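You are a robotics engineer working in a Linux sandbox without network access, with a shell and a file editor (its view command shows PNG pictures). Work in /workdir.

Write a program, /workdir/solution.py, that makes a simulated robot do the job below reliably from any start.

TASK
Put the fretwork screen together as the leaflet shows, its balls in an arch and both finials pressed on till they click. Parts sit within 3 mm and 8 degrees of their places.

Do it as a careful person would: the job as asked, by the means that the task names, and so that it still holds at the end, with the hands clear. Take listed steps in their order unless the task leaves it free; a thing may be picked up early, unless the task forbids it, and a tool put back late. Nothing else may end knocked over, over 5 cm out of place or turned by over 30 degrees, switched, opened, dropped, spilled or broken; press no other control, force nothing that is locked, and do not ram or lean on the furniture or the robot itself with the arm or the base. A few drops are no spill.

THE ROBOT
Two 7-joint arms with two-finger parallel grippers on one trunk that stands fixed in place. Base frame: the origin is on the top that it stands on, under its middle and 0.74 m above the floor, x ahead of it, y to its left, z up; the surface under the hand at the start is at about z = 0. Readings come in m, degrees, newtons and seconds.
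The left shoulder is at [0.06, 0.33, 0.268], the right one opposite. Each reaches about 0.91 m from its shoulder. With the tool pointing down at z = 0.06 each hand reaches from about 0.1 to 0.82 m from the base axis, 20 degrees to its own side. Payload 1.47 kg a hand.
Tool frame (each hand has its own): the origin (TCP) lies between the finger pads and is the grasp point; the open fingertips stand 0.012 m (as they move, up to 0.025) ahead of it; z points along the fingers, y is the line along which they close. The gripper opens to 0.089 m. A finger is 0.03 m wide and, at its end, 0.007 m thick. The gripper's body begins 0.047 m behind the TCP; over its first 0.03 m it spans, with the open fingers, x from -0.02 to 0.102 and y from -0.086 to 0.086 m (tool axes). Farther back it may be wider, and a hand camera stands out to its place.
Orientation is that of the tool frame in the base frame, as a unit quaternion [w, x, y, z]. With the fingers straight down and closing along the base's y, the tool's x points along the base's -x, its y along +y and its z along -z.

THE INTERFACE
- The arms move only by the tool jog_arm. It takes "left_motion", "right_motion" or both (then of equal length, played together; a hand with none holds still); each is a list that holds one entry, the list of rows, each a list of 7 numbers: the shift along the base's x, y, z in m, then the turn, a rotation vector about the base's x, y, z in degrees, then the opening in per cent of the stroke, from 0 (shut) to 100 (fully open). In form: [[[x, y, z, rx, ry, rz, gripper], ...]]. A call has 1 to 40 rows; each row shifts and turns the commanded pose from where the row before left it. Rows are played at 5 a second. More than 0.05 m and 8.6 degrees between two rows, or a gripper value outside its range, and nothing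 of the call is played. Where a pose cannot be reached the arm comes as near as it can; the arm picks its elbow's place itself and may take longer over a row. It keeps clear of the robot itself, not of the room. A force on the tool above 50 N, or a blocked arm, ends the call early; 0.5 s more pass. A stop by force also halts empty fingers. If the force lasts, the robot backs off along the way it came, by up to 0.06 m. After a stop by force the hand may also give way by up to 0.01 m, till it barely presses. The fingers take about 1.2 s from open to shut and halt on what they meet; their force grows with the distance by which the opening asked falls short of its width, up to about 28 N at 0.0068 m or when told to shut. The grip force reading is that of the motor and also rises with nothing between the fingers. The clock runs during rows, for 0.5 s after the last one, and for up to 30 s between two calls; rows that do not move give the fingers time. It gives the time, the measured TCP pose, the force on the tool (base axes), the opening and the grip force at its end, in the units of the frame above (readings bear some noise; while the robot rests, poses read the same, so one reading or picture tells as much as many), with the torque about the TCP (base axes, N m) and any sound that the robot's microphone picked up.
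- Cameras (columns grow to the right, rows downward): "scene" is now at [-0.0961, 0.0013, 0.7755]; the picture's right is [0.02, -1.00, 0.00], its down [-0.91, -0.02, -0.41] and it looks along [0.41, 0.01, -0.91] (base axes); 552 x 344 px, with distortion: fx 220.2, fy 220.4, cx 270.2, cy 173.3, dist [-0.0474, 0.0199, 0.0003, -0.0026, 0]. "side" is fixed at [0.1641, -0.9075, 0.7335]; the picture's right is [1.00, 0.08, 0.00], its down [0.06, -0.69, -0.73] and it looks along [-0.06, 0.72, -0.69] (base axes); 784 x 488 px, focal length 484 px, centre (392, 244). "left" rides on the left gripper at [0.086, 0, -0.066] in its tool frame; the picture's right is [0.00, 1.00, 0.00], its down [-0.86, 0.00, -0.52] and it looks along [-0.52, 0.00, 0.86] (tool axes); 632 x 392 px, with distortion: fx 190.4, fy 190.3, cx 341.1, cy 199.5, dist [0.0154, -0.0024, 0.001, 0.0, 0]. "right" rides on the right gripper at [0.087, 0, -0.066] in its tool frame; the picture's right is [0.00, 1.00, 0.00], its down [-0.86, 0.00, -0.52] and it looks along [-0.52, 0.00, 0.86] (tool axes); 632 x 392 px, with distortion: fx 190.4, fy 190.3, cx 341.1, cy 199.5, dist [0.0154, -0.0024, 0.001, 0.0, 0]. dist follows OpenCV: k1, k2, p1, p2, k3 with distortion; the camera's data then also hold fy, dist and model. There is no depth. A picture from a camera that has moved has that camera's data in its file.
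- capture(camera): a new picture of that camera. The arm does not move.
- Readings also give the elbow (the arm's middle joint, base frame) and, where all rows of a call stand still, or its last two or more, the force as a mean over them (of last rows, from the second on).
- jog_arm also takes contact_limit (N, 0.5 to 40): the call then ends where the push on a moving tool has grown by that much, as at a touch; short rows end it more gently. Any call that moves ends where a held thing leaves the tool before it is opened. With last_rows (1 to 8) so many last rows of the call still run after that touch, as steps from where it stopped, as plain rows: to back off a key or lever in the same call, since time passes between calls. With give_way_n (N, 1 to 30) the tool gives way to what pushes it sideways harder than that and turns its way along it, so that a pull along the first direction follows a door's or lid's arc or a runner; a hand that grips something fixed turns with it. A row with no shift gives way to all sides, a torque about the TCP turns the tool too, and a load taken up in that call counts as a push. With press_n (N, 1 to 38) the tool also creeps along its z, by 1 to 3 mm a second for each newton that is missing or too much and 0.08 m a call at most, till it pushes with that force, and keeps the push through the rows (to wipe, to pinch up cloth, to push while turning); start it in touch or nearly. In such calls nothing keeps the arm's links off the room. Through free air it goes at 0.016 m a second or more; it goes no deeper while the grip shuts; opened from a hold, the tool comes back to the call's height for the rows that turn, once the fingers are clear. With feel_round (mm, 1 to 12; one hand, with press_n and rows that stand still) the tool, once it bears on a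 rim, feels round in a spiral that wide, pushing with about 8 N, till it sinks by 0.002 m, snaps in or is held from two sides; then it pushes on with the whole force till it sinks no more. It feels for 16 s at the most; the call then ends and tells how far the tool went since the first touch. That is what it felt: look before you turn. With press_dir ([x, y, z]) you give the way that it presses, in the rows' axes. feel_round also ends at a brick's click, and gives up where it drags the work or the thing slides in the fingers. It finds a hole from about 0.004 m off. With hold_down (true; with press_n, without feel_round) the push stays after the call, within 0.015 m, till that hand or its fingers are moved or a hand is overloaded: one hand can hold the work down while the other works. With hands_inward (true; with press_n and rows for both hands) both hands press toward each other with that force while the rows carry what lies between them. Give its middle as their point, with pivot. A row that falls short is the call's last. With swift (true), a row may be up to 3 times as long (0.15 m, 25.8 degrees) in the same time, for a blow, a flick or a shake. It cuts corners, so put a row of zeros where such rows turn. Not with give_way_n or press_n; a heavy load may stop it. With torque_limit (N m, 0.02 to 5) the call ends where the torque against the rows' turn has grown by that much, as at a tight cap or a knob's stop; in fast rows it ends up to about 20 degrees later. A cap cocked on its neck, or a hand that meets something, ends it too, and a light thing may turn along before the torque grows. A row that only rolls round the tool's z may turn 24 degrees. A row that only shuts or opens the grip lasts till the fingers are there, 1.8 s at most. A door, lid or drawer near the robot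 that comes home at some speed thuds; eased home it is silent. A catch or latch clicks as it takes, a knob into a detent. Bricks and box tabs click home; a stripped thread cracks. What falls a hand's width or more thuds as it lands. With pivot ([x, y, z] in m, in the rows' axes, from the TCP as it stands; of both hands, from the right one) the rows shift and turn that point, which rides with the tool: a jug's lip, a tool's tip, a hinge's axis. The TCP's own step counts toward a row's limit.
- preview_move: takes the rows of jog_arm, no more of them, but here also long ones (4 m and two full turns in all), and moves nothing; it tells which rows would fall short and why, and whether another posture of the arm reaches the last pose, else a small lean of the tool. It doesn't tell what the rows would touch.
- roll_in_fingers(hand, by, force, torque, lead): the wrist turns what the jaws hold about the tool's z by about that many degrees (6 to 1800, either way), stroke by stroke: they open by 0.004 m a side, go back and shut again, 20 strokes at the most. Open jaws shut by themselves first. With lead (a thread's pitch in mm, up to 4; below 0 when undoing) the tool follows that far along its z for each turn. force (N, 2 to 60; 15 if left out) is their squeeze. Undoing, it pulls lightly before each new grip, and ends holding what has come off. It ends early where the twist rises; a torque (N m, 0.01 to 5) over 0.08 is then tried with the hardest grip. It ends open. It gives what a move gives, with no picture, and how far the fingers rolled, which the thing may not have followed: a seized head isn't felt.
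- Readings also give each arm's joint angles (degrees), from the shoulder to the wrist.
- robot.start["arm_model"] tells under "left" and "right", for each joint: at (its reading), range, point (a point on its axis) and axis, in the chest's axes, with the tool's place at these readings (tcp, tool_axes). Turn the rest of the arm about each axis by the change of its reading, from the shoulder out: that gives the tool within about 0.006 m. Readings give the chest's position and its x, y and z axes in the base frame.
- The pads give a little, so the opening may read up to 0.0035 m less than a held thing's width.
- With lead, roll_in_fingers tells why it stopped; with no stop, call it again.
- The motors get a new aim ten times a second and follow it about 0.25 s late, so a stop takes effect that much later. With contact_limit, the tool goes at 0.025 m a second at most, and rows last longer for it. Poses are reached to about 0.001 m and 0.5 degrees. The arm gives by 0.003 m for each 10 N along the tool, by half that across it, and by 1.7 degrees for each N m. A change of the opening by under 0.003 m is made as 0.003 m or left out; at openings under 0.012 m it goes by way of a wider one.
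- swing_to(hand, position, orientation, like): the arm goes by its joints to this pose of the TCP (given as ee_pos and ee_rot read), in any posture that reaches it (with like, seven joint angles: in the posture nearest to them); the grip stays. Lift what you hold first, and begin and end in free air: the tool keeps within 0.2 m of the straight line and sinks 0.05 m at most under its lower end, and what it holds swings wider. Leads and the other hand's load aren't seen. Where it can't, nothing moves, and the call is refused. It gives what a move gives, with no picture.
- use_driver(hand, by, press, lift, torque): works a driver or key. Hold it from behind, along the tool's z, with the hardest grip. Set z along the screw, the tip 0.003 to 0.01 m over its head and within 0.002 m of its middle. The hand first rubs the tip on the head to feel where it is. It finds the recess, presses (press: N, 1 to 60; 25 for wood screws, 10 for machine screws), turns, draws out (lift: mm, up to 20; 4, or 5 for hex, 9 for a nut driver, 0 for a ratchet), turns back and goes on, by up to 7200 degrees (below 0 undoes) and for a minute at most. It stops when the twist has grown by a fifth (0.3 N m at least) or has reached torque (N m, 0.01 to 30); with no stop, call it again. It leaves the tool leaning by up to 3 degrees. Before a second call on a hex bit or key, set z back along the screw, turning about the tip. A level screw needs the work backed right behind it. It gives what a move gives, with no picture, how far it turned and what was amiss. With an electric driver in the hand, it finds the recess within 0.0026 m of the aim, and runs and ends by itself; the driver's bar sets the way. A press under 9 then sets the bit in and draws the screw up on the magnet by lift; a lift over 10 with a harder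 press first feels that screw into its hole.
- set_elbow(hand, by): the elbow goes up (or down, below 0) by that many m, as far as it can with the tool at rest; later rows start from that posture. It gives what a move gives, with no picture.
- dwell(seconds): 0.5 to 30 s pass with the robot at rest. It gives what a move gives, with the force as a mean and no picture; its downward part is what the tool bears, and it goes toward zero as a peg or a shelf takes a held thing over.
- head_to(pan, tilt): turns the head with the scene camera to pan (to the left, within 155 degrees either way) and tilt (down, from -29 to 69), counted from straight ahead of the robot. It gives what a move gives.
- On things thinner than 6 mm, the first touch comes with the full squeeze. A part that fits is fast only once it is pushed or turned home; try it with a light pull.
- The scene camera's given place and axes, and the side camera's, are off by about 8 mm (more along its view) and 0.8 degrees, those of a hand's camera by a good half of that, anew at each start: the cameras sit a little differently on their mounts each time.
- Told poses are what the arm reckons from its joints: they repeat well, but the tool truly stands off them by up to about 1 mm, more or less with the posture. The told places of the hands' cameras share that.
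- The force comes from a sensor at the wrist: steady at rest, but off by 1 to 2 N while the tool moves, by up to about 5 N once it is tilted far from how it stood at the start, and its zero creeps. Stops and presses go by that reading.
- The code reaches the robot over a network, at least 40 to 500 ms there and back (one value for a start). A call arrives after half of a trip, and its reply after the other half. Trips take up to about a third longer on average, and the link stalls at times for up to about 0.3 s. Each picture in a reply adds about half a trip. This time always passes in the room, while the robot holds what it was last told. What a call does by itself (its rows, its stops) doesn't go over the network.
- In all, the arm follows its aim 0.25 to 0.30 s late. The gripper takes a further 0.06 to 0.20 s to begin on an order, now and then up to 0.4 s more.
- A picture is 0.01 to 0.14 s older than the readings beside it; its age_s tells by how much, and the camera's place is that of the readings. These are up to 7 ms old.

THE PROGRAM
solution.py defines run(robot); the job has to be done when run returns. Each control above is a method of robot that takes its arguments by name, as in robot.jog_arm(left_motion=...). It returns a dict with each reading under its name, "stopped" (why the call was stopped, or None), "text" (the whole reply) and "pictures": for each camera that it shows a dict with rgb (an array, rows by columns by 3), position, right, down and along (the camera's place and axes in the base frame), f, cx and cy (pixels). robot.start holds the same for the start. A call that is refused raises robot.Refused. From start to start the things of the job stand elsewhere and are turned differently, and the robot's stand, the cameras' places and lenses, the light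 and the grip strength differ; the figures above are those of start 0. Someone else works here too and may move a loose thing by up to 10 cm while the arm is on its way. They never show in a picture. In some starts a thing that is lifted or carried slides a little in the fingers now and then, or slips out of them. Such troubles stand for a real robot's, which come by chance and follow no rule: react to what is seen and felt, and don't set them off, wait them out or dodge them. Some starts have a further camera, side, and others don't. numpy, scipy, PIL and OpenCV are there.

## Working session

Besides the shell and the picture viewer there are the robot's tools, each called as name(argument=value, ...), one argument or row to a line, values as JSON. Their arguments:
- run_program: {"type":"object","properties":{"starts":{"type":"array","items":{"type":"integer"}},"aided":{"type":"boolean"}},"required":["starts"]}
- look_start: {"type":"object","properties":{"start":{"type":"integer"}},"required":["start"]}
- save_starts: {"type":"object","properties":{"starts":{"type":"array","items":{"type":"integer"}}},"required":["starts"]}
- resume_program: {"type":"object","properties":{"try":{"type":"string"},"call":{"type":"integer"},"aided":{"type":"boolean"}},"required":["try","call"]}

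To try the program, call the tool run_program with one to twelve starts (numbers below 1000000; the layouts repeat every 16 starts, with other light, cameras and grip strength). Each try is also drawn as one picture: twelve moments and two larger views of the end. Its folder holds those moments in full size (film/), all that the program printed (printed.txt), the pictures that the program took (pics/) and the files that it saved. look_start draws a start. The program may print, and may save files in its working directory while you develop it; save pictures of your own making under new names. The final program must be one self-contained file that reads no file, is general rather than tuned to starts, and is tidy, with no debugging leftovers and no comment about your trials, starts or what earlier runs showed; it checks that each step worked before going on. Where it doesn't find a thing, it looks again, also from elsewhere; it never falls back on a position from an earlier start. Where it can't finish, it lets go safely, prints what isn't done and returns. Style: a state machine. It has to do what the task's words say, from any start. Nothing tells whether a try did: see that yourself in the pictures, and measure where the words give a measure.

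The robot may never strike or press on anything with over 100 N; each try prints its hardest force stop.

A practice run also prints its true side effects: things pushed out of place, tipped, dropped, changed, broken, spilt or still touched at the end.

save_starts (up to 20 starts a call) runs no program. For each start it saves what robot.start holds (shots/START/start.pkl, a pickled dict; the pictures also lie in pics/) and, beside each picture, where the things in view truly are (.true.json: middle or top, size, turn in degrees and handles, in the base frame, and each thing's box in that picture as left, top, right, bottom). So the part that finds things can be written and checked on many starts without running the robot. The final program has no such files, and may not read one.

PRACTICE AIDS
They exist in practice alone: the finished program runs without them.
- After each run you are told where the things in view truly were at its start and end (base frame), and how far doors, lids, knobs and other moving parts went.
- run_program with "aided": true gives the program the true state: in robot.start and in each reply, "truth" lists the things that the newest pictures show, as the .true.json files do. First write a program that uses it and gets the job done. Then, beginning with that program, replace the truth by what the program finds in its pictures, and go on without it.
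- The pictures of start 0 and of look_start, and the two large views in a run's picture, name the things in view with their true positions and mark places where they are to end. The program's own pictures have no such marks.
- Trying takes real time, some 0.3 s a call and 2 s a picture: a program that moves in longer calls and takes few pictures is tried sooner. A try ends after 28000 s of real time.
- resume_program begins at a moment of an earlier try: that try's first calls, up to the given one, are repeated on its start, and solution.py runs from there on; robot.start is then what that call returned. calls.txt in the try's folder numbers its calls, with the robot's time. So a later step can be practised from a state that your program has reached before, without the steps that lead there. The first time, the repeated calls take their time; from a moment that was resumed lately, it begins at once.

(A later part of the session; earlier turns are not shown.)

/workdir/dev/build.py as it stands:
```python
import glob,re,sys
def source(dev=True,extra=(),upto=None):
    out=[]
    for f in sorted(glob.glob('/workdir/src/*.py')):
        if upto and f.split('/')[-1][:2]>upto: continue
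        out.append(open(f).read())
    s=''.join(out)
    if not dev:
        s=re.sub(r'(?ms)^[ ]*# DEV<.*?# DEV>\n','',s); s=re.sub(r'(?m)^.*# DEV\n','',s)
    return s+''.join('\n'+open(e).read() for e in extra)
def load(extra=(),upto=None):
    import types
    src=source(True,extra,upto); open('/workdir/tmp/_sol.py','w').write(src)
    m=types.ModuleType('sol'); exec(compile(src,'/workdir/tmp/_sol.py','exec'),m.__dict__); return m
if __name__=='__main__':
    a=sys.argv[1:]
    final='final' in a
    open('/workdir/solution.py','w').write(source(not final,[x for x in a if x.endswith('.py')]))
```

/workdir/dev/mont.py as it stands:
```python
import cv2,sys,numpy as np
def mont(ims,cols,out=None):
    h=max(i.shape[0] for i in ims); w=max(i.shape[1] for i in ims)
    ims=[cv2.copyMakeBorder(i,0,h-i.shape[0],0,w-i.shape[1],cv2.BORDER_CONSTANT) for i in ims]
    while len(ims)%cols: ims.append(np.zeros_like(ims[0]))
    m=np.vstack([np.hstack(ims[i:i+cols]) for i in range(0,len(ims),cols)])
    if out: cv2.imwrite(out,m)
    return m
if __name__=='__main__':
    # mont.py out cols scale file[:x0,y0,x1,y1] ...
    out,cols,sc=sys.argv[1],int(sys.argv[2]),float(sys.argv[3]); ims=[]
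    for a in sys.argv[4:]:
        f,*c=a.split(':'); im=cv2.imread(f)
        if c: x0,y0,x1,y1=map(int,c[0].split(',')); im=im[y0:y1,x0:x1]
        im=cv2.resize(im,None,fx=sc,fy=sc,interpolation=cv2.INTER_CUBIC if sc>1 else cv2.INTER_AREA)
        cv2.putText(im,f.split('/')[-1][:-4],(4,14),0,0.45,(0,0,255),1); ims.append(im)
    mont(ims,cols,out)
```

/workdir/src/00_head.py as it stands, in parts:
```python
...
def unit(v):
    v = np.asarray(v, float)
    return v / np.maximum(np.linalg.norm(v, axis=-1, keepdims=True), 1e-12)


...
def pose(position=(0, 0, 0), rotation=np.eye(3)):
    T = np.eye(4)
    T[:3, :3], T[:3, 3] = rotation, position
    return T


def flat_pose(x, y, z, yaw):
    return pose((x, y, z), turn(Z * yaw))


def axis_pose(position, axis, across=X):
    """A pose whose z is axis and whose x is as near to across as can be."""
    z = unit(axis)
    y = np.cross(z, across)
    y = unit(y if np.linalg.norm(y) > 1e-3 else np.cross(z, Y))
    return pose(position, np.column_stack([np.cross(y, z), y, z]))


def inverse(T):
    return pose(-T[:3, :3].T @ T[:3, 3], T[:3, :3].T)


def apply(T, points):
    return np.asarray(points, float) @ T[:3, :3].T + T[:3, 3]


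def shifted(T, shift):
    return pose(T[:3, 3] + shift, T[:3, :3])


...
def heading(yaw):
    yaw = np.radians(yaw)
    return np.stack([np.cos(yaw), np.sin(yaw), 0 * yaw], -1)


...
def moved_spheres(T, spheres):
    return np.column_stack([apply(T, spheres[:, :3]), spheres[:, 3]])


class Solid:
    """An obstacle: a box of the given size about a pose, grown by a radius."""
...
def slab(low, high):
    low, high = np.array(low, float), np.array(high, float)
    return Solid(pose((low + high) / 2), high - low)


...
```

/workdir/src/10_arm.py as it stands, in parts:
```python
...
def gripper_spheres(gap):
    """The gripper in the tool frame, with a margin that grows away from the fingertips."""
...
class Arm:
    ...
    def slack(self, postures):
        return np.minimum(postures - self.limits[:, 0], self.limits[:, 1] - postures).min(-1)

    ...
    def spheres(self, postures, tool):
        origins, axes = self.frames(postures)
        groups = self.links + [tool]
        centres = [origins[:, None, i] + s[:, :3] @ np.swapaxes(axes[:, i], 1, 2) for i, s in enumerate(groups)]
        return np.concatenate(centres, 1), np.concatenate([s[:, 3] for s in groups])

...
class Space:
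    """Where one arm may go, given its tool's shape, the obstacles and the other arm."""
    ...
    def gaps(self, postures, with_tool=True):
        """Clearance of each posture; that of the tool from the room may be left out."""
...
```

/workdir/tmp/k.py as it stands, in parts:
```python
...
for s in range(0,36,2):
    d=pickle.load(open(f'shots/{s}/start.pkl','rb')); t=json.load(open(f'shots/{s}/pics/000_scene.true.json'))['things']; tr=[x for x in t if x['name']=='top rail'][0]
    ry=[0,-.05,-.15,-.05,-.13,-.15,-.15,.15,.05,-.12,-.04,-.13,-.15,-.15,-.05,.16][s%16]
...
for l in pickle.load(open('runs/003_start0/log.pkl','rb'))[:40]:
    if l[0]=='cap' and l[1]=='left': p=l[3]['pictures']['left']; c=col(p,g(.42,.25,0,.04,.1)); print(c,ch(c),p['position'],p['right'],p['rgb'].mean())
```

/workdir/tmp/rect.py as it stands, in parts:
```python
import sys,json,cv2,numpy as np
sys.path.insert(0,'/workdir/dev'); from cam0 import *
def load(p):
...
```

View /workdir/tmp/a.png

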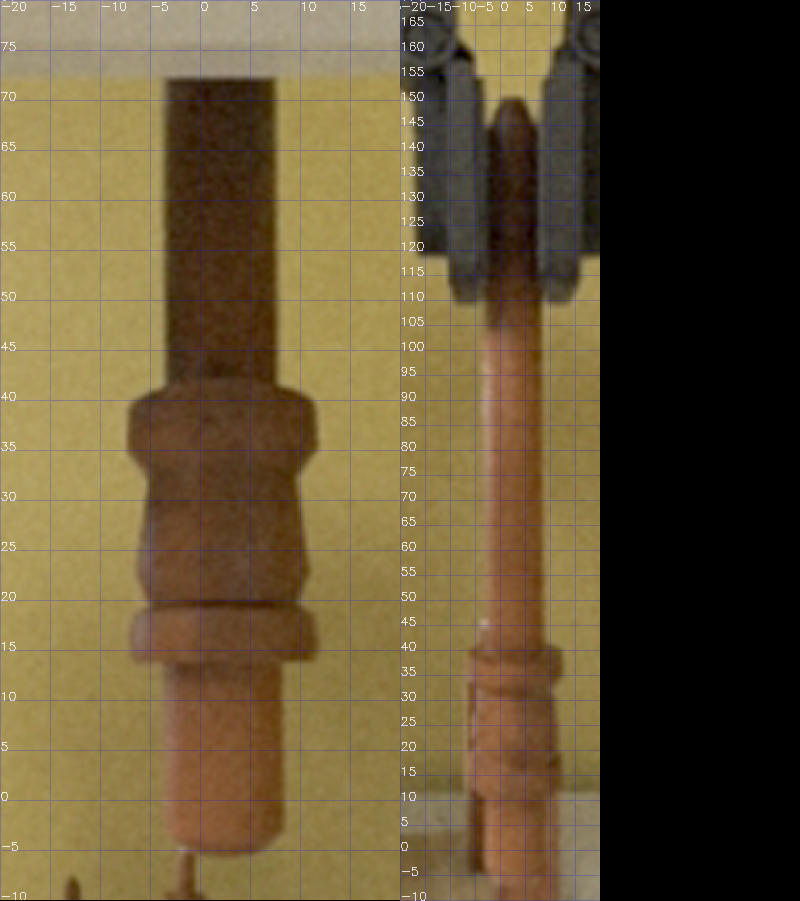

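```bash
cd /workdir; cat > src/20_shapes.py <<'E'


# ----------------------------------------------------------------------------- what things look like

SMOOTH, SHARP, HOLE = range(3)


def ring(count):
    return heading(np.arange(count) * 360 / count)


def edge_rows(points, first, second, kind):
    """Edge samples: a point, the normals of the two faces that meet there, the kind of edge."""
    points, first, second = np.broadcast_arrays(points, first, second)
    return np.concatenate([points, first, second, np.full(points.shape[:-1] + (1,), kind)], -1).reshape(-1, 10)


class Turned:
    """A round piece; its profile is a list of (radius, height) in mm, from the foot up."""

    def __init__(self, profile, spacing=0.003):
        self.profile = np.array(profile, float) / 1000
        corners = np.vstack([[0, self.profile[0, 1]], self.profile, [0, self.profile[-1, 1]]])
        normals = unit(np.diff(corners, axis=0)) @ [[0, -1], [1, 0]]
        spokes, before, after = (heading(np.arange(36) * 10.0 + offset) for offset in (0, -5, 5))
        rows = []
        for a, b, (out, up) in zip(corners[1:], corners[2:-1], normals[1:]):
            n = max(1, round(np.linalg.norm(b - a) / spacing))
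            rows += [edge_rows(r * spokes + z * Z, out * before + up * Z, out * after + up * Z, SMOOTH)
                     for r, z in a + np.outer((np.arange(n) + 0.5) / n, b - a) if out > 0.05]
        for (r, z), a, b in zip(self.profile, normals, normals[1:]):
            if a[0] * b[1] - a[1] * b[0] > 0.01:
                spokes = ring(round(9 * r / spacing))
                rows.append(edge_rows(r * spokes + z * Z, a[0] * spokes + a[1] * Z, b[0] * spokes + b[1] * Z,
                                      SHARP if a @ b < 0.6 else SMOOTH))
        self.edges = np.vstack(rows)

    def depth(self, points):
        r, z = self.profile.T
        side = np.interp(points[..., 2], z + 1e-9 * np.arange(len(z)), r) - np.hypot(points[..., 0], points[..., 1])
        return np.minimum(side, np.minimum(points[..., 2] - z[0], z[-1] - points[..., 2]))


class Squared:
    """A box on the shape's axis, in mm; the edges round its foot may be left out."""

    def __init__(self, length, width, low, high, spacing=0.004, foot=True):
        self.half, self.centre = np.array([length, width, high - low]) / 2000, Z * (low + high) / 2000
        rows = []
        for (a, b, along), s, t in itertools.product(((X, Y, Z), (X, Z, Y), (Y, Z, X)), (-1, 1), (-1, 1)):
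            if foot or t * b[2] >= 0:
                n = max(2, round(2 * self.half @ along / spacing))
                places = s * a + t * b + np.outer((2 * np.arange(n) + 1) / n - 1, along)
                rows.append(edge_rows(self.centre + places * self.half, s * a, t * b, SHARP))
        self.edges = np.vstack(rows)

    def depth(self, points):
        return (self.half - np.abs(points - self.centre)).min(-1)


def round_hole(x, height, radius, face=1):
    """The rim, in mm, of a hole in an upper (1) or lower (-1) face."""
    spokes = ring(20)
    return edge_rows(([x, 0, height] + radius * spokes) / 1000, face * Z, -spokes, HOLE)


def square_hole(x, height, width):
    return np.vstack([edge_rows(([x, 0, height] + width * (out / 2 + np.outer(np.linspace(-0.38, 0.38, 6), np.cross(Z, out)))) / 1000,
                                Z, -out, HOLE) for out in ring(4)])


class Shape:
    """A thing's edges and bulk in its own frame, whose origin is the middle of its foot."""

    def __init__(self, colour, pieces, holes=(), boxes=None):
        self.colour, self.pieces = colour, pieces
        edges = np.vstack([piece.edges for piece in pieces])
        buried = self.depth(edges[:, :3] + 0.0007 * unit(edges[:, 3:6] + edges[:, 6:9])) > 1e-4
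        self.edges = np.vstack([edges[~buried], *holes])
        self.low, self.high = edges[:, :3].min(0), edges[:, :3].max(0)
        self.middle = (self.low + self.high) / 2
        self.boxes = boxes or [(pose(self.middle), self.high - self.low, 0)]

    def depth(self, points):
        return np.max([piece.depth(points) for piece in self.pieces], 0)

    def solids(self, T, margin=0.0):
        return [Solid(T @ place, size, radius + margin) for place, size, radius in self.boxes]

    def outline(self, eye):
        """Edge points seen from eye, their outward normals across the line of sight, their kinds.

        Of the kinds, SMOOTH now stands for the silhouette and SHARP for creases within it."""
        points, first, second, kinds = self.edges[:, :3], self.edges[:, 3:6], self.edges[:, 6:9], self.edges[:, 9]
        sight = unit(eye - points)
        a, b = (first * sight).sum(1), (second * sight).sum(1)
        crease = (kinds == SHARP) & (a > 0.15) & (b > 0.15)
        seen = np.flatnonzero(np.where(kinds == HOLE, a > 0.25, crease | (a * b < 0)))
        steps = np.array([0.002, 0.004, 0.007, 0.011, 0.016, 0.024, 0.036, 0.055, 0.08])
        seen = seen[self.depth(points[seen] + steps[:, None, None] * sight[seen]).max(0, initial=-1) < 3e-4
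                    if self.pieces else True]
        first, second, kinds = first[seen], second[seen], kinds[seen]
        normals = unit(np.cross(np.cross(first, second), sight[seen]))
        outward = np.where(kinds[:, None] == HOLE, -second, first + second)
        normals *= np.where((normals * outward).sum(1) < 0, -1, 1)[:, None]
        return points[seen], normals, np.where(kinds == HOLE, HOLE, np.where(crease[seen], SHARP, SMOOTH))


def stick(low, high, radius):
    """A round obstacle on a shape's axis, in mm."""
    return pose(Z * (low + high) / 2000), (0, 0, (high - low) / 1000), radius / 1000


def spindle_shape(shoulder):
    """shoulder: the height of the collar that carries the ball."""
    belly = 24 + 0.3 * (shoulder - 32)
    return Shape('red', [Turned([(4.8, 0), (6, 1.2), (6, 19), (10, 19), (10, 24), (8, 24), (9, belly), (7.6, shoulder - 8),
                                 (10, shoulder - 4.5), (10, shoulder), (6, shoulder), (6, 149), (3, 157)])],
                 boxes=[stick(26, shoulder - 6, 10.5), stick(5, 152, 6)])


TENON = 0.019
BOTTOM_HEIGHT = 0.026
POST_SHOULDER = 0.144
SPINDLE_HOLES = (-100, -50, 0, 50, 100)
POST_HOLES = (-157, 157)
SHOULDERS = {'low spindle': 46, 'middle spindle': 71, 'high spindle': 96}
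BALL_RADIUS = 0.0175
SHAPES = {
    **{name: spindle_shape(shoulder) for name, shoulder in SHOULDERS.items()},
    'post': Shape('red', [Squared(16, 16, 0, 19), Squared(28, 28, 19, 144), Turned([(6, 144), (6, 168), (3, 176)])],
                  boxes=[(pose(0.0815 * Z), (0.028, 0.028, 0.125), 0), stick(8, 12, 9), stick(144, 171, 6)]),
    'ball': Shape('pale', [Turned([(np.sqrt(17.5 ** 2 - z ** 2), 16 + z) for z in 17.5 * np.sin(np.linspace(-1.154, 1.154, 13))])],
                  [round_hole(0, 32, 7), round_hole(0, 0, 7, -1)], [stick(16, 16, 17.5)]),
    'finial': Shape('pale', [Turned([(11.5, 0), (13, 17), (12.6, 23), (11, 29), (8, 35), (3, 40)])],
                    [round_hole(0, 0, 6.5, -1)], [stick(10, 27, 13.5)]),
    'bottom rail': Shape('red', [Squared(360, 36, 0, 26, 0.008, foot=False)],
                         [round_hole(x, 24.5, 6.5) for x in SPINDLE_HOLES] + [square_hole(x, 26, 17) for x in POST_HOLES]),
    'top rail': Shape('red', [Squared(360, 36, 0, 18, 0.008)], [round_hole(x, 16, 7) for x in SPINDLE_HOLES + POST_HOLES]),
    'block': Shape('pale', [Squared(240, 150, 0, 26, 0.01)]),
    'board': Shape('pale', [Squared(260, 140, 0, 12, 0.01)]),
}
E
cat > src/30_vision.py <<'E'


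# ----------------------------------------------------------------------------- pictures

def ramp(values, low, high):
    return np.clip((values - low) / (high - low), 0, 1)


def camera_pose(picture):
    axes = np.column_stack([picture['right'], picture['down'], picture['along']])
    return pose(picture['position'], Rotation.from_matrix(axes).as_matrix())


def twist_pose(twist):
    return pose(twist[:3], Rotation.from_rotvec(twist[3:]).as_matrix())


def hues(rgb):
    """Two colour ratios that do not change with brightness: red to green, green to blue."""
    return -np.diff(np.log(cv2.GaussianBlur(rgb.astype(np.float32), (0, 0), 0.8) + 6), axis=-1)


def sample(image, pixels):
    """Image values at pixel positions, zero outside."""
    flat = pixels.reshape(-1, 2).astype(np.float32)
    padded = np.resize(flat, (len(flat) // 512 + 1, 512, 2))
    values = cv2.remap(image, padded, None, cv2.INTER_LINEAR).reshape((-1,) + image.shape[2:])
    return values[:len(flat)].reshape(pixels.shape[:-1] + image.shape[2:])


class View:
    """A picture with its camera, its colours judged against the table's, and what the robot hides in it."""

    def __init__(self, picture, T, wobble):
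        self.rgb, self.T, self.wobble = np.asarray(picture['rgb']), T, np.array(wobble)
        self.focal = np.array([picture['f'], picture.get('fy', picture['f'])])
        self.centre = np.array([picture['cx'], picture['cy']])
        self.lens = picture.get('dist', [0] * 5)
        self.robot = np.full(self.rgb.shape[:2], 9.0, np.float32)
        self.colours, self.masks, self.flows = None, {}, {}

    @property
    def eye(self):
        return self.T[:3, 3]

    def pixels(self, seen):
        """Pixel positions of points given in the camera's frame."""
        x, y = np.moveaxis(seen[..., :2] / np.maximum(seen[..., 2:], 1e-3), -1, 0)
        r2, (k1, k2, p1, p2, k3) = np.minimum(x * x + y * y, 6), self.lens
        gain = 1 + r2 * (k1 + r2 * (k2 + r2 * k3))
        return np.stack([x * gain + 2 * p1 * x * y + p2 * (r2 + 2 * x * x),
                         y * gain + 2 * p2 * x * y + p1 * (r2 + 2 * y * y)], -1) * self.focal + self.centre

    def project(self, points):
        """Pixel positions of points, and whether they are in the picture and not behind the robot."""
        seen = apply(inverse(self.T), points)
        pixels = self.pixels(seen)
        return pixels, self.shows(seen, pixels)

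    def shows(self, seen, pixels):
        inside = np.all((pixels > 2) & (pixels < np.array(self.robot.shape[::-1]) - 3), -1) & (seen[..., 2] > 0.02)
        column, row = np.moveaxis(np.rint(pixels * inside[..., None]).astype(int), -1, 0)
        return inside & (self.robot[row, column] > np.linalg.norm(seen, axis=-1) - 0.002)

    def hide(self, spheres):
        """Note what lies behind the spheres."""
        centres = apply(inverse(self.T), spheres[:, :3])
        ranges = np.linalg.norm(centres, axis=1)
        for i in np.argsort(-ranges):
            if ranges[i] > spheres[i, 3] * 1.05 and centres[i, 2] > 0:
                radius = spheres[i, 3] / np.sqrt(1 - (spheres[i, 3] / ranges[i]) ** 2)
                rim = self.pixels(apply(axis_pose(centres[i], centres[i]), radius * ring(12)))
                cv2.fillConvexPoly(self.robot, np.rint(np.clip(rim, -3000, 3000)).astype(np.int32), float(ranges[i]))
        self.robot = cv2.erode(self.robot, np.ones((3, 3), np.uint8))

    def table_colour(self):
        """The commonest light colour on the table before the robot, and on how many pixels that rests."""
        pixels, shown = self.project(np.stack(np.meshgrid(np.arange(0, 0.5, 0.008), np.arange(-0.5, 0.5, 0.008), [0]), -1))
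        rgb = sample(cv2.GaussianBlur(self.rgb.astype(np.float32), (0, 0), 1.5), pixels[shown])
        if len(rgb) < 100:
            return np.zeros(2), 0
        ratios = -np.diff(np.log(rgb[rgb.mean(1) > 0.6 * np.percentile(rgb.mean(1), 80)] + 6))
        white = np.percentile(ratios, 30, axis=0)
        for _ in range(4):
            alike = np.linalg.norm((ratios - white) / [0.04, 0.08], axis=1) < 1
            white = np.median(ratios[alike], 0) if alike.any() else white
        return white, int(alike.sum())

    def balance(self, white):
        """Sort the picture's colours, given the table's."""
        redder, yellower = np.moveaxis(hues(self.rgb) - white.astype(np.float32), -1, 0)
        wall = ramp(yellower - 2 * redder, 0.14, 0.24) * ramp(yellower, 0.2, 0.3)
        red = ramp(redder, 0.22, 0.34)
        self.masks = {'red': red, 'wall': wall, 'pale': ramp(redder + 0.3 * yellower, 0.08, 0.15) * (1 - red) * (1 - wall)}
        rgb = self.rgb * np.exp([-white[0], 0, white[1]]) / np.percentile(self.rgb[..., 1], 80)
        self.colours = cv2.GaussianBlur((rgb @ np.array([[0.33, 1.4, 0], [0.34, -1.4, 1.0], [0.33, 0, -1.0]])).astype(np.float32), (0, 0), 0.6)

    def flow(self, blur):
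        """The direction of the edges round each pixel as a doubled angle, of length 1 at clear edges."""
        if blur not in self.flows:
            dx, dy = (cv2.Sobel(self.colours, cv2.CV_32F, *order, scale=0.125) for order in ((1, 0), (0, 1)))
            xx, xy, yy = ((a * b).sum(-1) for a, b in ((dx, dx), (dx, dy), (dy, dy)))
            flow = np.dstack([xx - yy, 2 * xy]) / (cv2.GaussianBlur(xx + yy, (0, 0), 1.0) + 0.025 ** 2)[..., None]
            self.flows[blur] = cv2.GaussianBlur(np.clip(flow, -1.2, 1.2), (0, 0), blur)
        return self.flows[blur]

    def edges(self, shape, T, solids=()):
        """The visible edge points of a shape at a pose in the camera's frame, with their pixels and normals."""
        eye = inverse(T)[:3, 3]
        points, normals, kinds = shape.outline(eye)
        seen, planes = apply(T, points), normals @ T[:3, :3].T
        pixels = self.pixels(seen)
        keep = self.shows(seen, pixels)
        if len(solids):
            keep &= ~hidden(self.eye, apply(self.T, seen), solids)
        return seen[keep], pixels[keep], unit(planes[keep, :2]), kinds[keep]

    def match(self, colour, pixels, normals, kinds, reach):
        """How far along its normal the picture has each edge, in pixels, and how clear it is there."""
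        offsets = np.arange(-np.ceil(reach.max()) - 2, np.ceil(reach.max()) + 2.1, 0.5)
        places = pixels[:, None] + offsets[:, None] * normals[:, None]
        colours, own = sample(self.colours, places), sample(self.masks[colour], places)
        change = colours[:, 5:-3] - colours[:, 3:-5]
        within, beyond, offsets = own[:, :-8], own[:, 8:], offsets[4:-4]
        gate = np.select([kinds[:, None] == HOLE, kinds[:, None] == SHARP],
                         [np.where(change[..., 0] > 0, 1.0, 0.15), 0.1 + 0.6 * within * beyond],
                         (0.15 + 0.85 * within) * (1 - 0.4 * beyond))
        strength = np.linalg.norm(change, axis=-1)
        peaks = (strength[:, 1:-1] >= strength[:, :-2]) & (strength[:, 1:-1] > strength[:, 2:])
        merit = peaks * (np.sqrt(strength) * gate * np.exp(-0.7 * (offsets / reach[:, None]) ** 2)
                         * (np.abs(offsets) <= reach[:, None]))[:, 1:-1]
        rows, best = np.arange(len(pixels)), merit.argmax(1) + 1
        before, peak, after = (strength[rows, best + i] for i in (-1, 0, 1))
        shift = np.clip(0.25 * (before - after) / np.minimum(before - 2 * peak + after, -1e-6), -0.5, 0.5)
        return offsets[best] + shift, (merit.max(1) > 0) * ramp(peak, 0.015, 0.06) * np.minimum(1.6 * gate[rows, best], 1)


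def hidden(eye, points, solids):
    """Which points one of the solids hides from the eye."""
    blocked = np.zeros(len(points), bool)
    if len(points):
        low, high = np.minimum(points.min(0), eye), np.maximum(points.max(0), eye)
        ends = points + 0.003 * unit(eye - points)
        for solid in solids:
            if np.all(low < solid.high) and np.all(high > solid.low):
                start, half = (eye - solid.T[:3, 3]) @ solid.T[:3, :3], solid.half + 0.9 * solid.radius
                way = (ends - eye) @ solid.T[:3, :3] + 1e-12
                a, b = (-half - start) / way, (half - start) / way
                blocked |= np.maximum(np.minimum(a, b).max(1), 0) < np.minimum(np.maximum(a, b).min(1), 1)
    return blocked


class Fit:
    """The pose at which a shape's edges best meet those in some views.

    spread: how far the pose may be off, three shifts in mm and three turns in degrees about the pivot.
    mount: the same for a camera mount that all the views share.  Each view may also wobble on its own."""

    def __init__(self, shape, T, views, spread, reach=0.004, solids=(), pivot=None, mount=(1e-3,) * 6):
        self.shape, self.views, self.solids, self.first = shape, views, solids, T
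        self.pivot = apply(T, shape.middle) if pivot is None else pivot
        scale = np.repeat([1e-3, np.pi / 180], 3)
        spreads = np.concatenate([spread * scale, mount * scale] + [np.repeat(v.wobble, 3) * scale for v in views])
        self.state = np.zeros(len(spreads))
        for share in (1, 1, 0.6, 0.4, 0.25, 0.1, 0.1):
            self.solve(reach * share, spreads)
        self.mount = twist_pose(self.state[6:12])
        self.judge()

    @property
    def T(self):
        return shifted(twist_pose(self.state[:6]) @ shifted(self.first, -self.pivot), self.pivot)

    def camera(self, i):
        return self.views[i].T @ twist_pose(self.state[6:12] + self.state[12 + 6 * i:18 + 6 * i])

    def edges(self, i):
        return self.views[i].edges(self.shape, inverse(self.camera(i)) @ self.T, self.solids)

    def solve(self, reach, spreads):
        matches = []
        for i, view in enumerate(self.views):
            seen, pixels, normals, kinds = self.edges(i)
            if len(seen) > 3:
                gain = view.focal[0] / seen[:, 2]
                span = np.clip(reach * gain, 2, 16)
                offsets, trust = view.match(self.shape.colour, pixels, normals, kinds, span)
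                pull = gain[:, None] * np.column_stack([normals, -(normals * seen[:, :2]).sum(1) / seen[:, 2]])
                camera, J = self.camera(i), np.zeros((len(seen), len(spreads)))
                J[:, :3] = pull @ camera[:3, :3].T
                J[:, 3:6] = np.cross(apply(camera, seen) - self.pivot - self.state[:3], J[:, :3])
                J[:, 6:12] = J[:, 12 + 6 * i:18 + 6 * i] = -np.hstack([pull, np.cross(seen, pull)])
                matches.append((J * spreads, offsets, trust, span))
        if matches:
            J, offsets, trust, span = (np.concatenate(column) for column in zip(*matches))
            step = np.zeros(len(spreads))
            for width in (1.0, 0.5, 0.3, 0.25):
                weights = trust / (1 + ((offsets - J @ step) / (width * span)) ** 2) ** 2
                step = np.linalg.solve(J.T * weights @ J + np.eye(len(step)), J.T * weights @ offsets - self.state / spreads)
            self.state += step * spreads

    def judge(self):
        """seen: how many edge points show; quality: their share that the pictures bear out."""
        self.seen, borne = 0, 0.0
        for i, view in enumerate(self.views):
            _, pixels, normals, kinds = self.edges(i)
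            pixels, normals, kinds = (a[kinds != SHARP] for a in (pixels, normals, kinds))
            if len(pixels) > 3:
                offsets, trust = view.match(self.shape.colour, pixels, normals, kinds, np.full(len(pixels), 2.0))
                aligned = ramp((sample(view.flow(0.6), pixels + offsets[:, None] * normals) * doubled(normals)).sum(1), 0.1, 0.5)
                self.seen += len(pixels)
                borne += (trust * aligned * ramp(np.abs(offsets), 1.5, 0.7)).sum()
        self.quality = borne / max(self.seen, 20)


def doubled(normals):
    x, y = normals.T
    return np.column_stack([x * x - y * y, 2 * x * y])
E
cat > dev/viz.py <<'E'
import sys,json,cv2,numpy as np,pickle
sys.path.insert(0,'/workdir/dev')
import build
from mont import mont
np.set_printoptions(suppress=True,precision=4,linewidth=200)
def loadpic(p):
    d=json.load(open(p+'.json')); d['rgb']=np.ascontiguousarray(cv2.imread(p+'.png')[...,::-1]); return d
def overlay(view,items,size=480,margin=25,crop=True):
    """items: list of (pixels,kinds)"""
    px=np.vstack([p for p,k in items]) if items else np.zeros((0,2))
    H,W=view.rgb.shape[:2]
    if crop and len(px): x0,y0=np.maximum(px.min(0)-margin,0).astype(int); x1,y1=np.minimum(px.max(0)+margin,[W,H]).astype(int)
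    else: x0,y0,x1,y1=0,0,W,H
    s=size/max(x1-x0,y1-y0)
    im=cv2.resize(np.ascontiguousarray(view.rgb[y0:y1,x0:x1,::-1]),None,fx=s,fy=s,interpolation=cv2.INTER_CUBIC)
    im=(255*(im/max(np.percentile(im,99),1)).clip(0,1)**0.8).astype(np.uint8)
    for p,k in items:
        for (u,v),kk in zip(p,k):
            cv2.circle(im,(int(((u-x0+.5)*s-.5)*16),int(((v-y0+.5)*s-.5)*16)),16,[(0,255,0),(255,128,0),(0,255,255)][int(kk)],-1,cv2.LINE_AA,4)
    return im
def showfit(f,size=480,margin=25):
    out=[]
    for i,v in enumerate(f.views):
        _,px,n,k=f.edges(i)
        if len(px)>3: out.append(overlay(v,[(px,k)],size,margin))
    return out
E
cat > tmp/t1.py <<'E'
import sys; sys.path.insert(0,'/workdir/dev')
from viz import *
import time
t=time.time(); S=build.load(); print('load',time.time()-t)
def view(p):
    pic=loadpic(p); v=S.View(pic,S.camera_pose(pic),(5,0.6))
    tool=v.T@S.inverse(S.pose((.086,0,-.066),S.Rotation.from_matrix(np.array([[0,1,0],[-.856,0,-.517],[-.517,0,.856]]).T).as_matrix()))
    v.hide(S.moved_spheres(tool,S.gripper_spheres(S.STROKE)))
    w,n=v.table_colour(); print(w,n); v.balance(w); return v
L=[view('runs/002_start0/pics/%03d_left'%i) for i in (2,8,11,13)]
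R=[view('runs/002_start0/pics/%03d_right'%i) for i in (21,24,26)]
ims=[]
for name,T,vs in [('bottom rail',S.flat_pose(.19,0,0,90),L[1:3]),('top rail',S.flat_pose(.327,-.015,0,85),[L[0],L[3]]),('ball',S.flat_pose(.219,-.42,.012,0),R),('finial',S.axis_pose((.242,-.553,.012),(0,1,0)),R)]:
    t=time.time(); f=S.Fit(S.SHAPES[name],T,vs,(10,10,.5,.3,.3,20),reach=0.008); print(name,f.T[:3,3],f.T[:3,0],f.seen,f.quality,time.time()-t)
    ims+=showfit(f,630)
ims.append(np.dstack([(L[1].robot<1)*255,L[1].masks['pale']*255,L[1].masks['red']*255]).astype(np.uint8))
ims.append(np.dstack([R[0].masks['wall']*255,R[0].masks['pale']*255,R[0].masks['red']*255]).astype(np.uint8))
mont(ims,3,'tmp/a.png')
E
python3 tmp/t1.py
```

```text
load 0.4019179344177246
[0.0756 0.2217] 2613
[0.0714 0.2019] 1693
[0.0739 0.1973] 1290
[0.0701 0.2043] 923
[0.0545 0.1636] 1129
[0.0574 0.17  ] 452
[0.0553 0.1667] 900
bottom rail [0.1888 0.0017 0.    ] [-0.0113  0.9999 -0.0005] 306 0.818719840315546 0.054123878479003906
top rail [ 0.3267 -0.0129 -0.    ] [ 0.0804  0.9968 -0.0016] 249 0.9043278614785122 0.05383896827697754
ball [ 0.2131 -0.4274  0.0121] [0.9999 0.0111 0.0002] 219 0.6050889640643761 0.07643985748291016
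finial [ 0.2389 -0.5552  0.0119] [0.9951 0.0992 0.    ] 152 0.8107385443847847 0.01850295066833496
```

View /workdir/tmp/a.png

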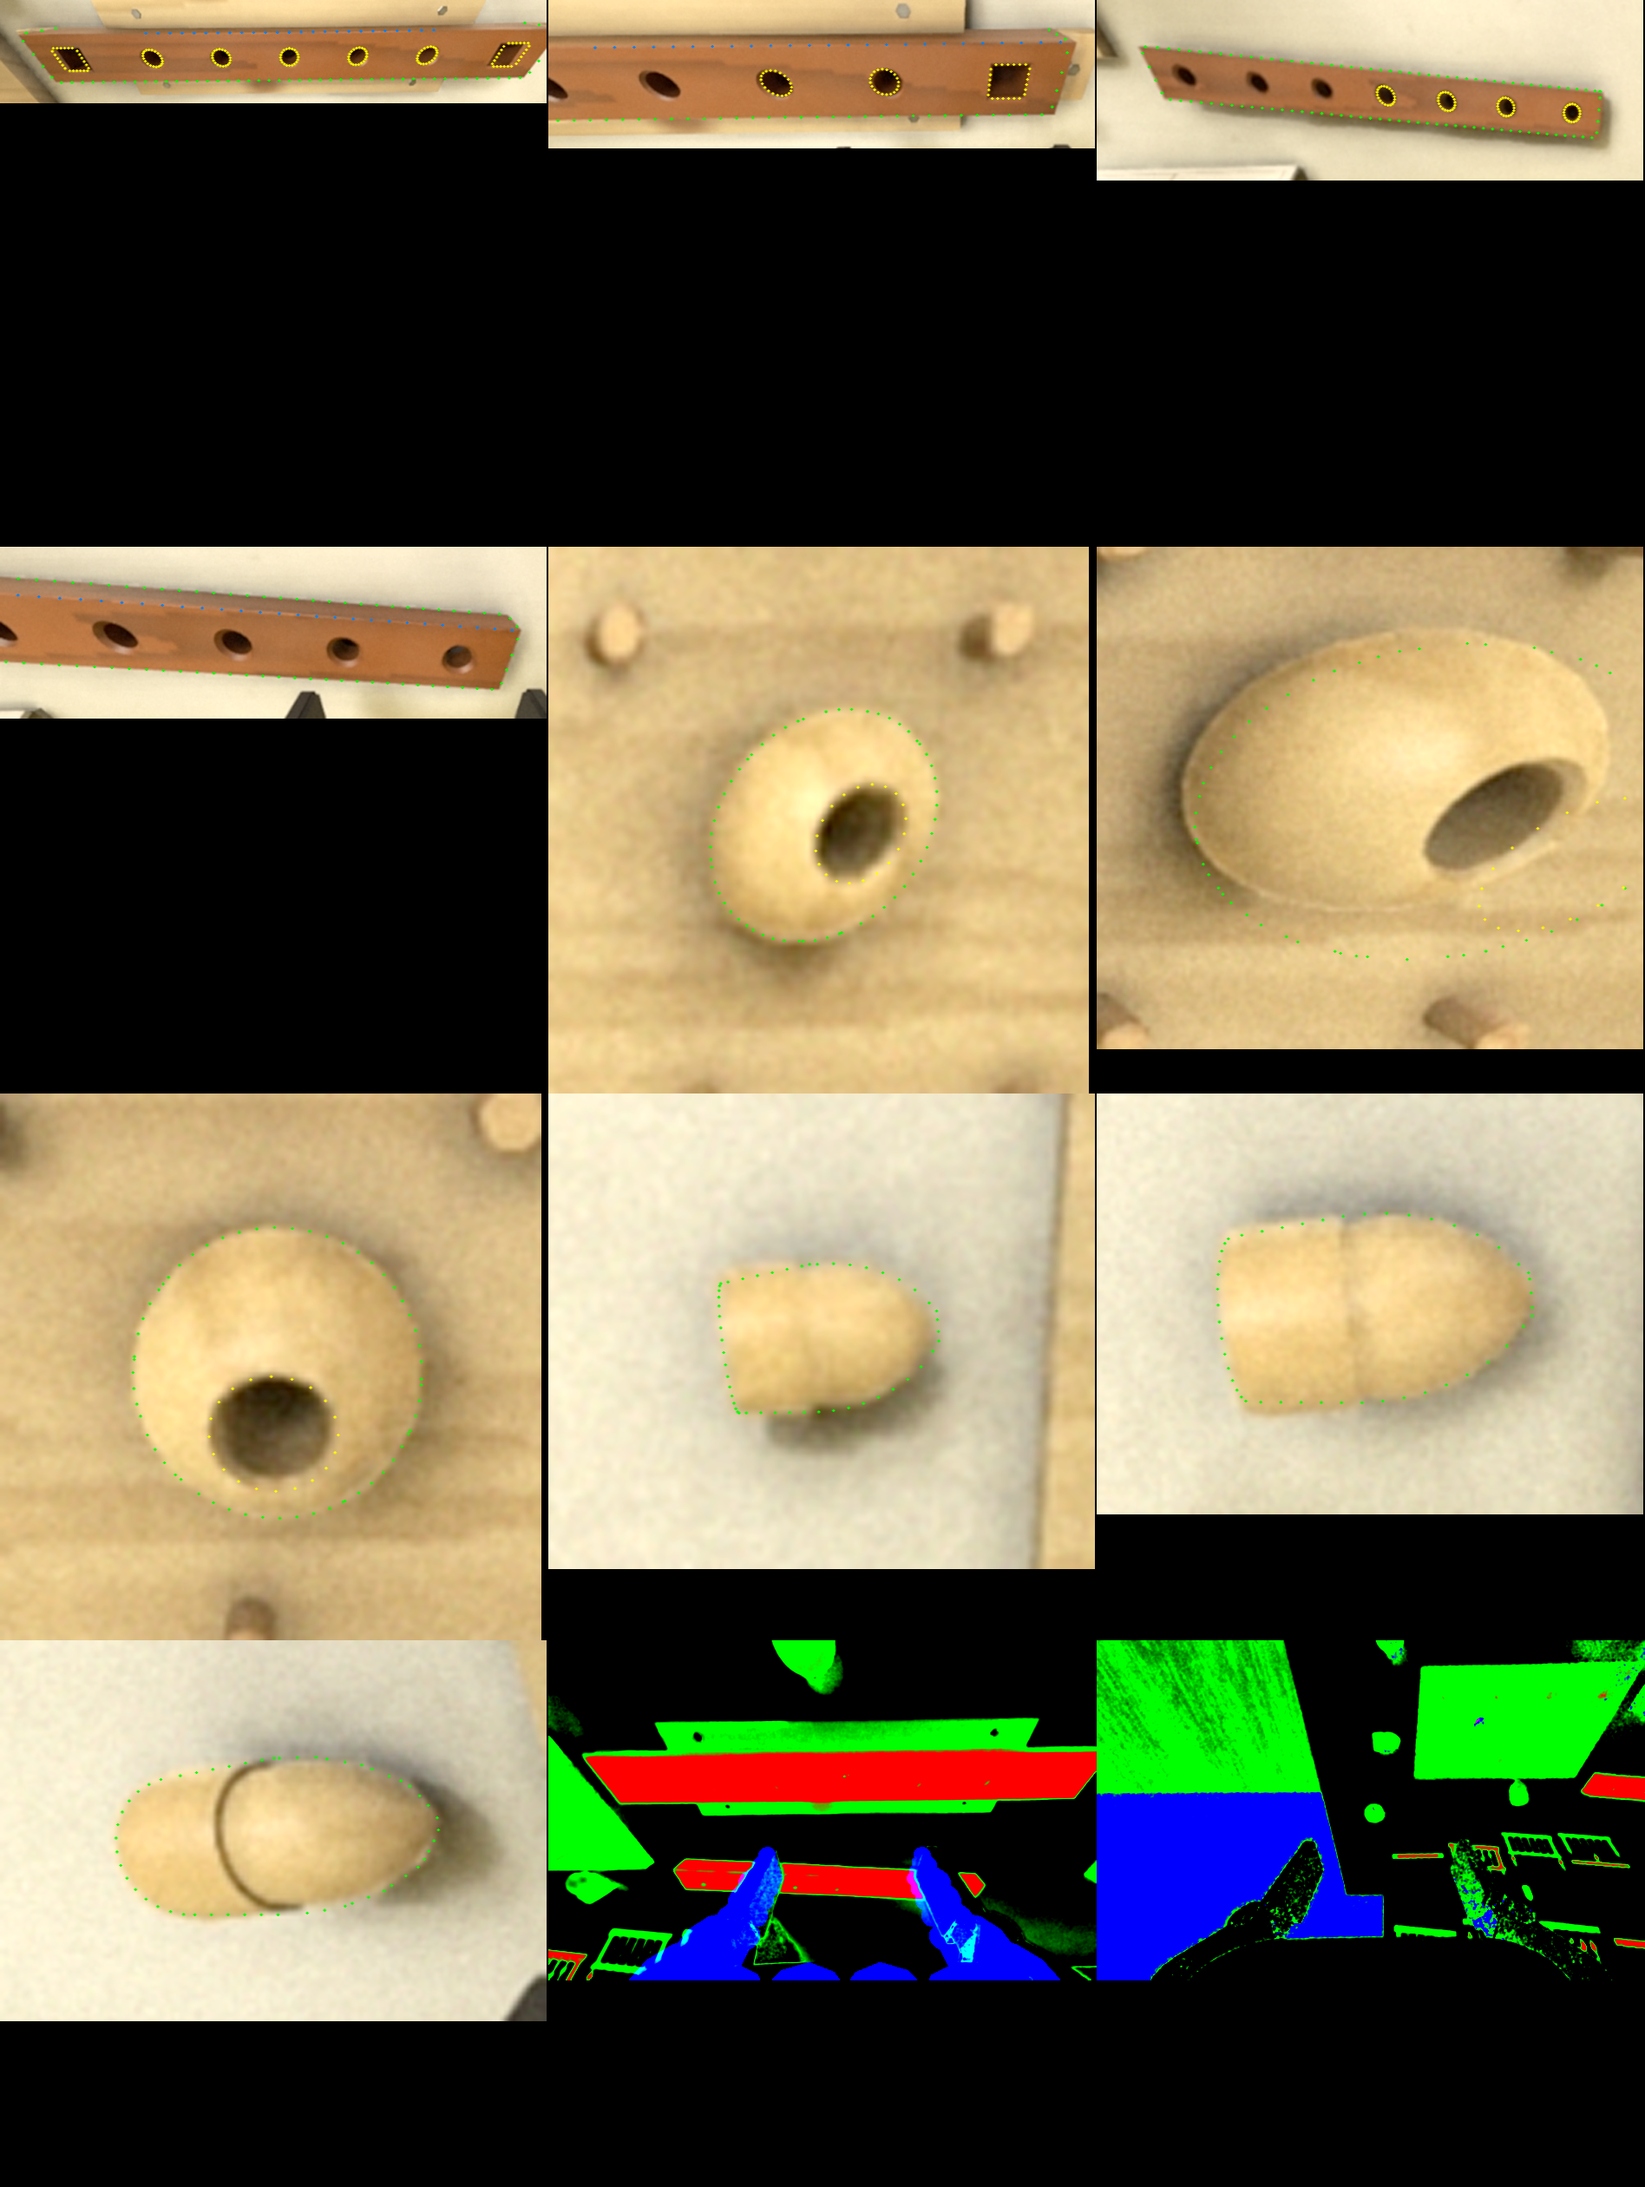

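```bash
cd /workdir; python3 - <<'E'
import re
s=open('src/20_shapes.py').read()
s=s.replace("""        seen = seen[self.depth(points[seen] + steps[:, None, None] * sight[seen]).max(0, initial=-1) < 3e-4
                    if self.pieces else True]
""","""        behind = self.depth(points[seen] + steps[:, None, None] * sight[seen]).max(0) > 3e-4
        seen = seen[~behind | (kinds[seen] == HOLE)]
""")
s=s.replace("POST_HOLES = (-157, 157)","POST_HOLES = (-155, 155)")
open('src/20_shapes.py','w').write(s)
E
cat > tmp/t2.py <<'E'
import sys; sys.path.insert(0,'/workdir/dev')
from viz import *
S=build.load()
st=pickle.load(open('shots/0/start.pkl','rb'))
arm=S.Arm('right',st); print(arm.limits.tolist())
qs=np.array([pickle.load(open('shots/%d/start.pkl'%i,'rb'))['right_joint angles'] for i in range(16)]); print(qs.round())
qs=np.array([pickle.load(open('shots/%d/start.pkl'%i,'rb'))['left_joint angles'] for i in range(16)]); print(qs.round())
tool=S.gripper_spheres(S.STROKE)
sp=S.Space(arm,tool,S.MAST+[S.slab((-1,-1,-.1),(1,1,.2))],np.zeros((0,4)))
def cost(q):
    c,r=arm.spheres(q,tool); m=slice(len(arm.links[0]),None); c=c[:,m]; r=r[m]
    xmax=(c[...,0]+r).max(1); xmin=(c[...,0]-r).min(1); ymin=(c[...,1]-r).min(1); ymax=(c[...,1]+r).max(1)
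    g=sp.gaps(q)
    J=xmax+3*np.maximum(-0.46-ymin,0)+np.maximum(-.33-xmin,0)+np.maximum(ymax+.16,0)+5*np.maximum(.012-g,0)+.01*np.maximum(20-arm.slack(q),0)+0.0001*np.abs(q-[30,0,0,90,0,70,0]).sum(1)+.003*np.maximum(q[:,3]-150,0)
    return J,xmax,xmin,ymin,ymax,g
rng=np.random.default_rng(0)
for k in range(5):
    q=rng.uniform(arm.limits[:,0],arm.limits[:,1],(3000,7)); q=q[np.argmin(cost(q)[0])]
    for s in [20]*8+[8]*10+[3]*10:
        c=np.vstack([q,q+rng.normal(0,s,(300,7))*(rng.random((300,7))<.5)]); q=c[np.argmin(cost(c)[0])]
    print(q.round(),np.ravel(cost(q[None])),arm.tool(q)[:3,3],arm.tool(q)[:3,2])
E
python3 tmp/t2.py
```

```text
[[-175.0, 175.0], [-116.0, 118.0], [-175.0, 175.0], [-3.0, 181.0], [-175.0, 175.0], [-95.0, 178.0], [-175.0, 175.0]]
[[  57.  -10.  -28.  116.   -5.   73. -148.]
 [  75.  -41.  -43.  126.  -27.   87. -139.]
 [ -86.  -15.   -3.  113.   -1.   82.   92.]
 [ -83.  -15.   -2.  124.   -0.   71.   96.]
 [  54.  -30.  -43.  124.  -20.   79. -161.]
 [ -85.  -14.   -3.  128.   -1.   67.   92.]
 [ -86.  -15.   -2.  116.   -1.   79.   92.]
 [  48.    8.    4.   88.   -1.   84. -128.]
 [  37.  -12.    2.  113.    0.   78. -141.]
 [ -79.  -15.   -2.  116.   -1.   79.   99.]
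 [ -50.  -15.   -5.  123.   -2.   72.  125.]
 [  73.  -42.  -53.  124.  -33.   86. -149.]
 [ -86.  -15.   -2.  122.   -0.   73.   92.]
 [ -87.  -15.   -2.  114.   -0.   82.   92.]
 [ -76.  -15.   -2.  124.   -0.   71.  102.]
 [  24.    7.   14.  106.   -2.   67. -141.]]
[[  81.  -40.  -50.  130.  -30.   80. -135.]
 [  41.   -8.  -12.  118.   -2.   70. -151.]
 [  36.   12.    6.   86.   -1.   82. -138.]
 [  13.   16.   25.   94.   -7.   71. -141.]
 [  46.    5.    4.   98.   -0.   76. -130.]
 [  42.   20.    7.   83.   -2.   77. -132.]
 [  37.   15.    8.   94.   -2.   71. -135.]
 [ -87.  -15.   -2.  121.   -0.   74.   92.]
 [  54.  -47.  -30.  128.  -22.   95. -150.]
 [  32.   12.   12.   90.   -3.   78. -136.]
 [  86.  -40.  -52.  127.  -30.   82. -133.]
 [  23.    9.   18.   95.   -3.   76. -139.]
 [  41.   20.    8.   81.   -2.   79. -132.]
 [  28.    9.   13.   91.   -2.   80. -139.]
 [  27.   -0.    6.   98.    0.   82. -146.]
 [ -63.  -22.   32.  127.   12.   72.  143.]]
[140.  43. 150.  51.  -0.  29.  -0.] [ 0.1056  0.0571 -0.3005 -0.4596 -0.16    0.01  ] [-0.2175 -0.4223  1.0656] [ 0.0734 -0.6961  0.7142]
[ 34. -34.  34.  60.   1. -16.  -0.] [ 0.0928  0.0639 -0.2479 -0.4592 -0.1633  0.01  ] [-0.1781 -0.1998  1.0974] [-0.1503  0.3689  0.9172]
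[   7.   -6. -153.   17.  -47.   68.   -0.] [ 0.1421  0.1017 -0.3299 -0.4586 -0.1928  0.01  ] [-0.3088 -0.3603  0.9926] [-0.9839  0.1633  0.0728]
[  1. -68.   8.  87.   0.  70.   0.] [ 0.1311  0.1102 -0.2868 -0.4599 -0.1632  0.01  ] [ 0.0849 -0.2478  0.8509] [0.9964 0.0825 0.0209]
[139.  46. 150.  60.  -0.  15.  -0.] [ 0.1044  0.0554 -0.314  -0.4589 -0.1602  0.01  ] [-0.2375 -0.4219  1.0625] [-0.024  -0.6221  0.7826]
```

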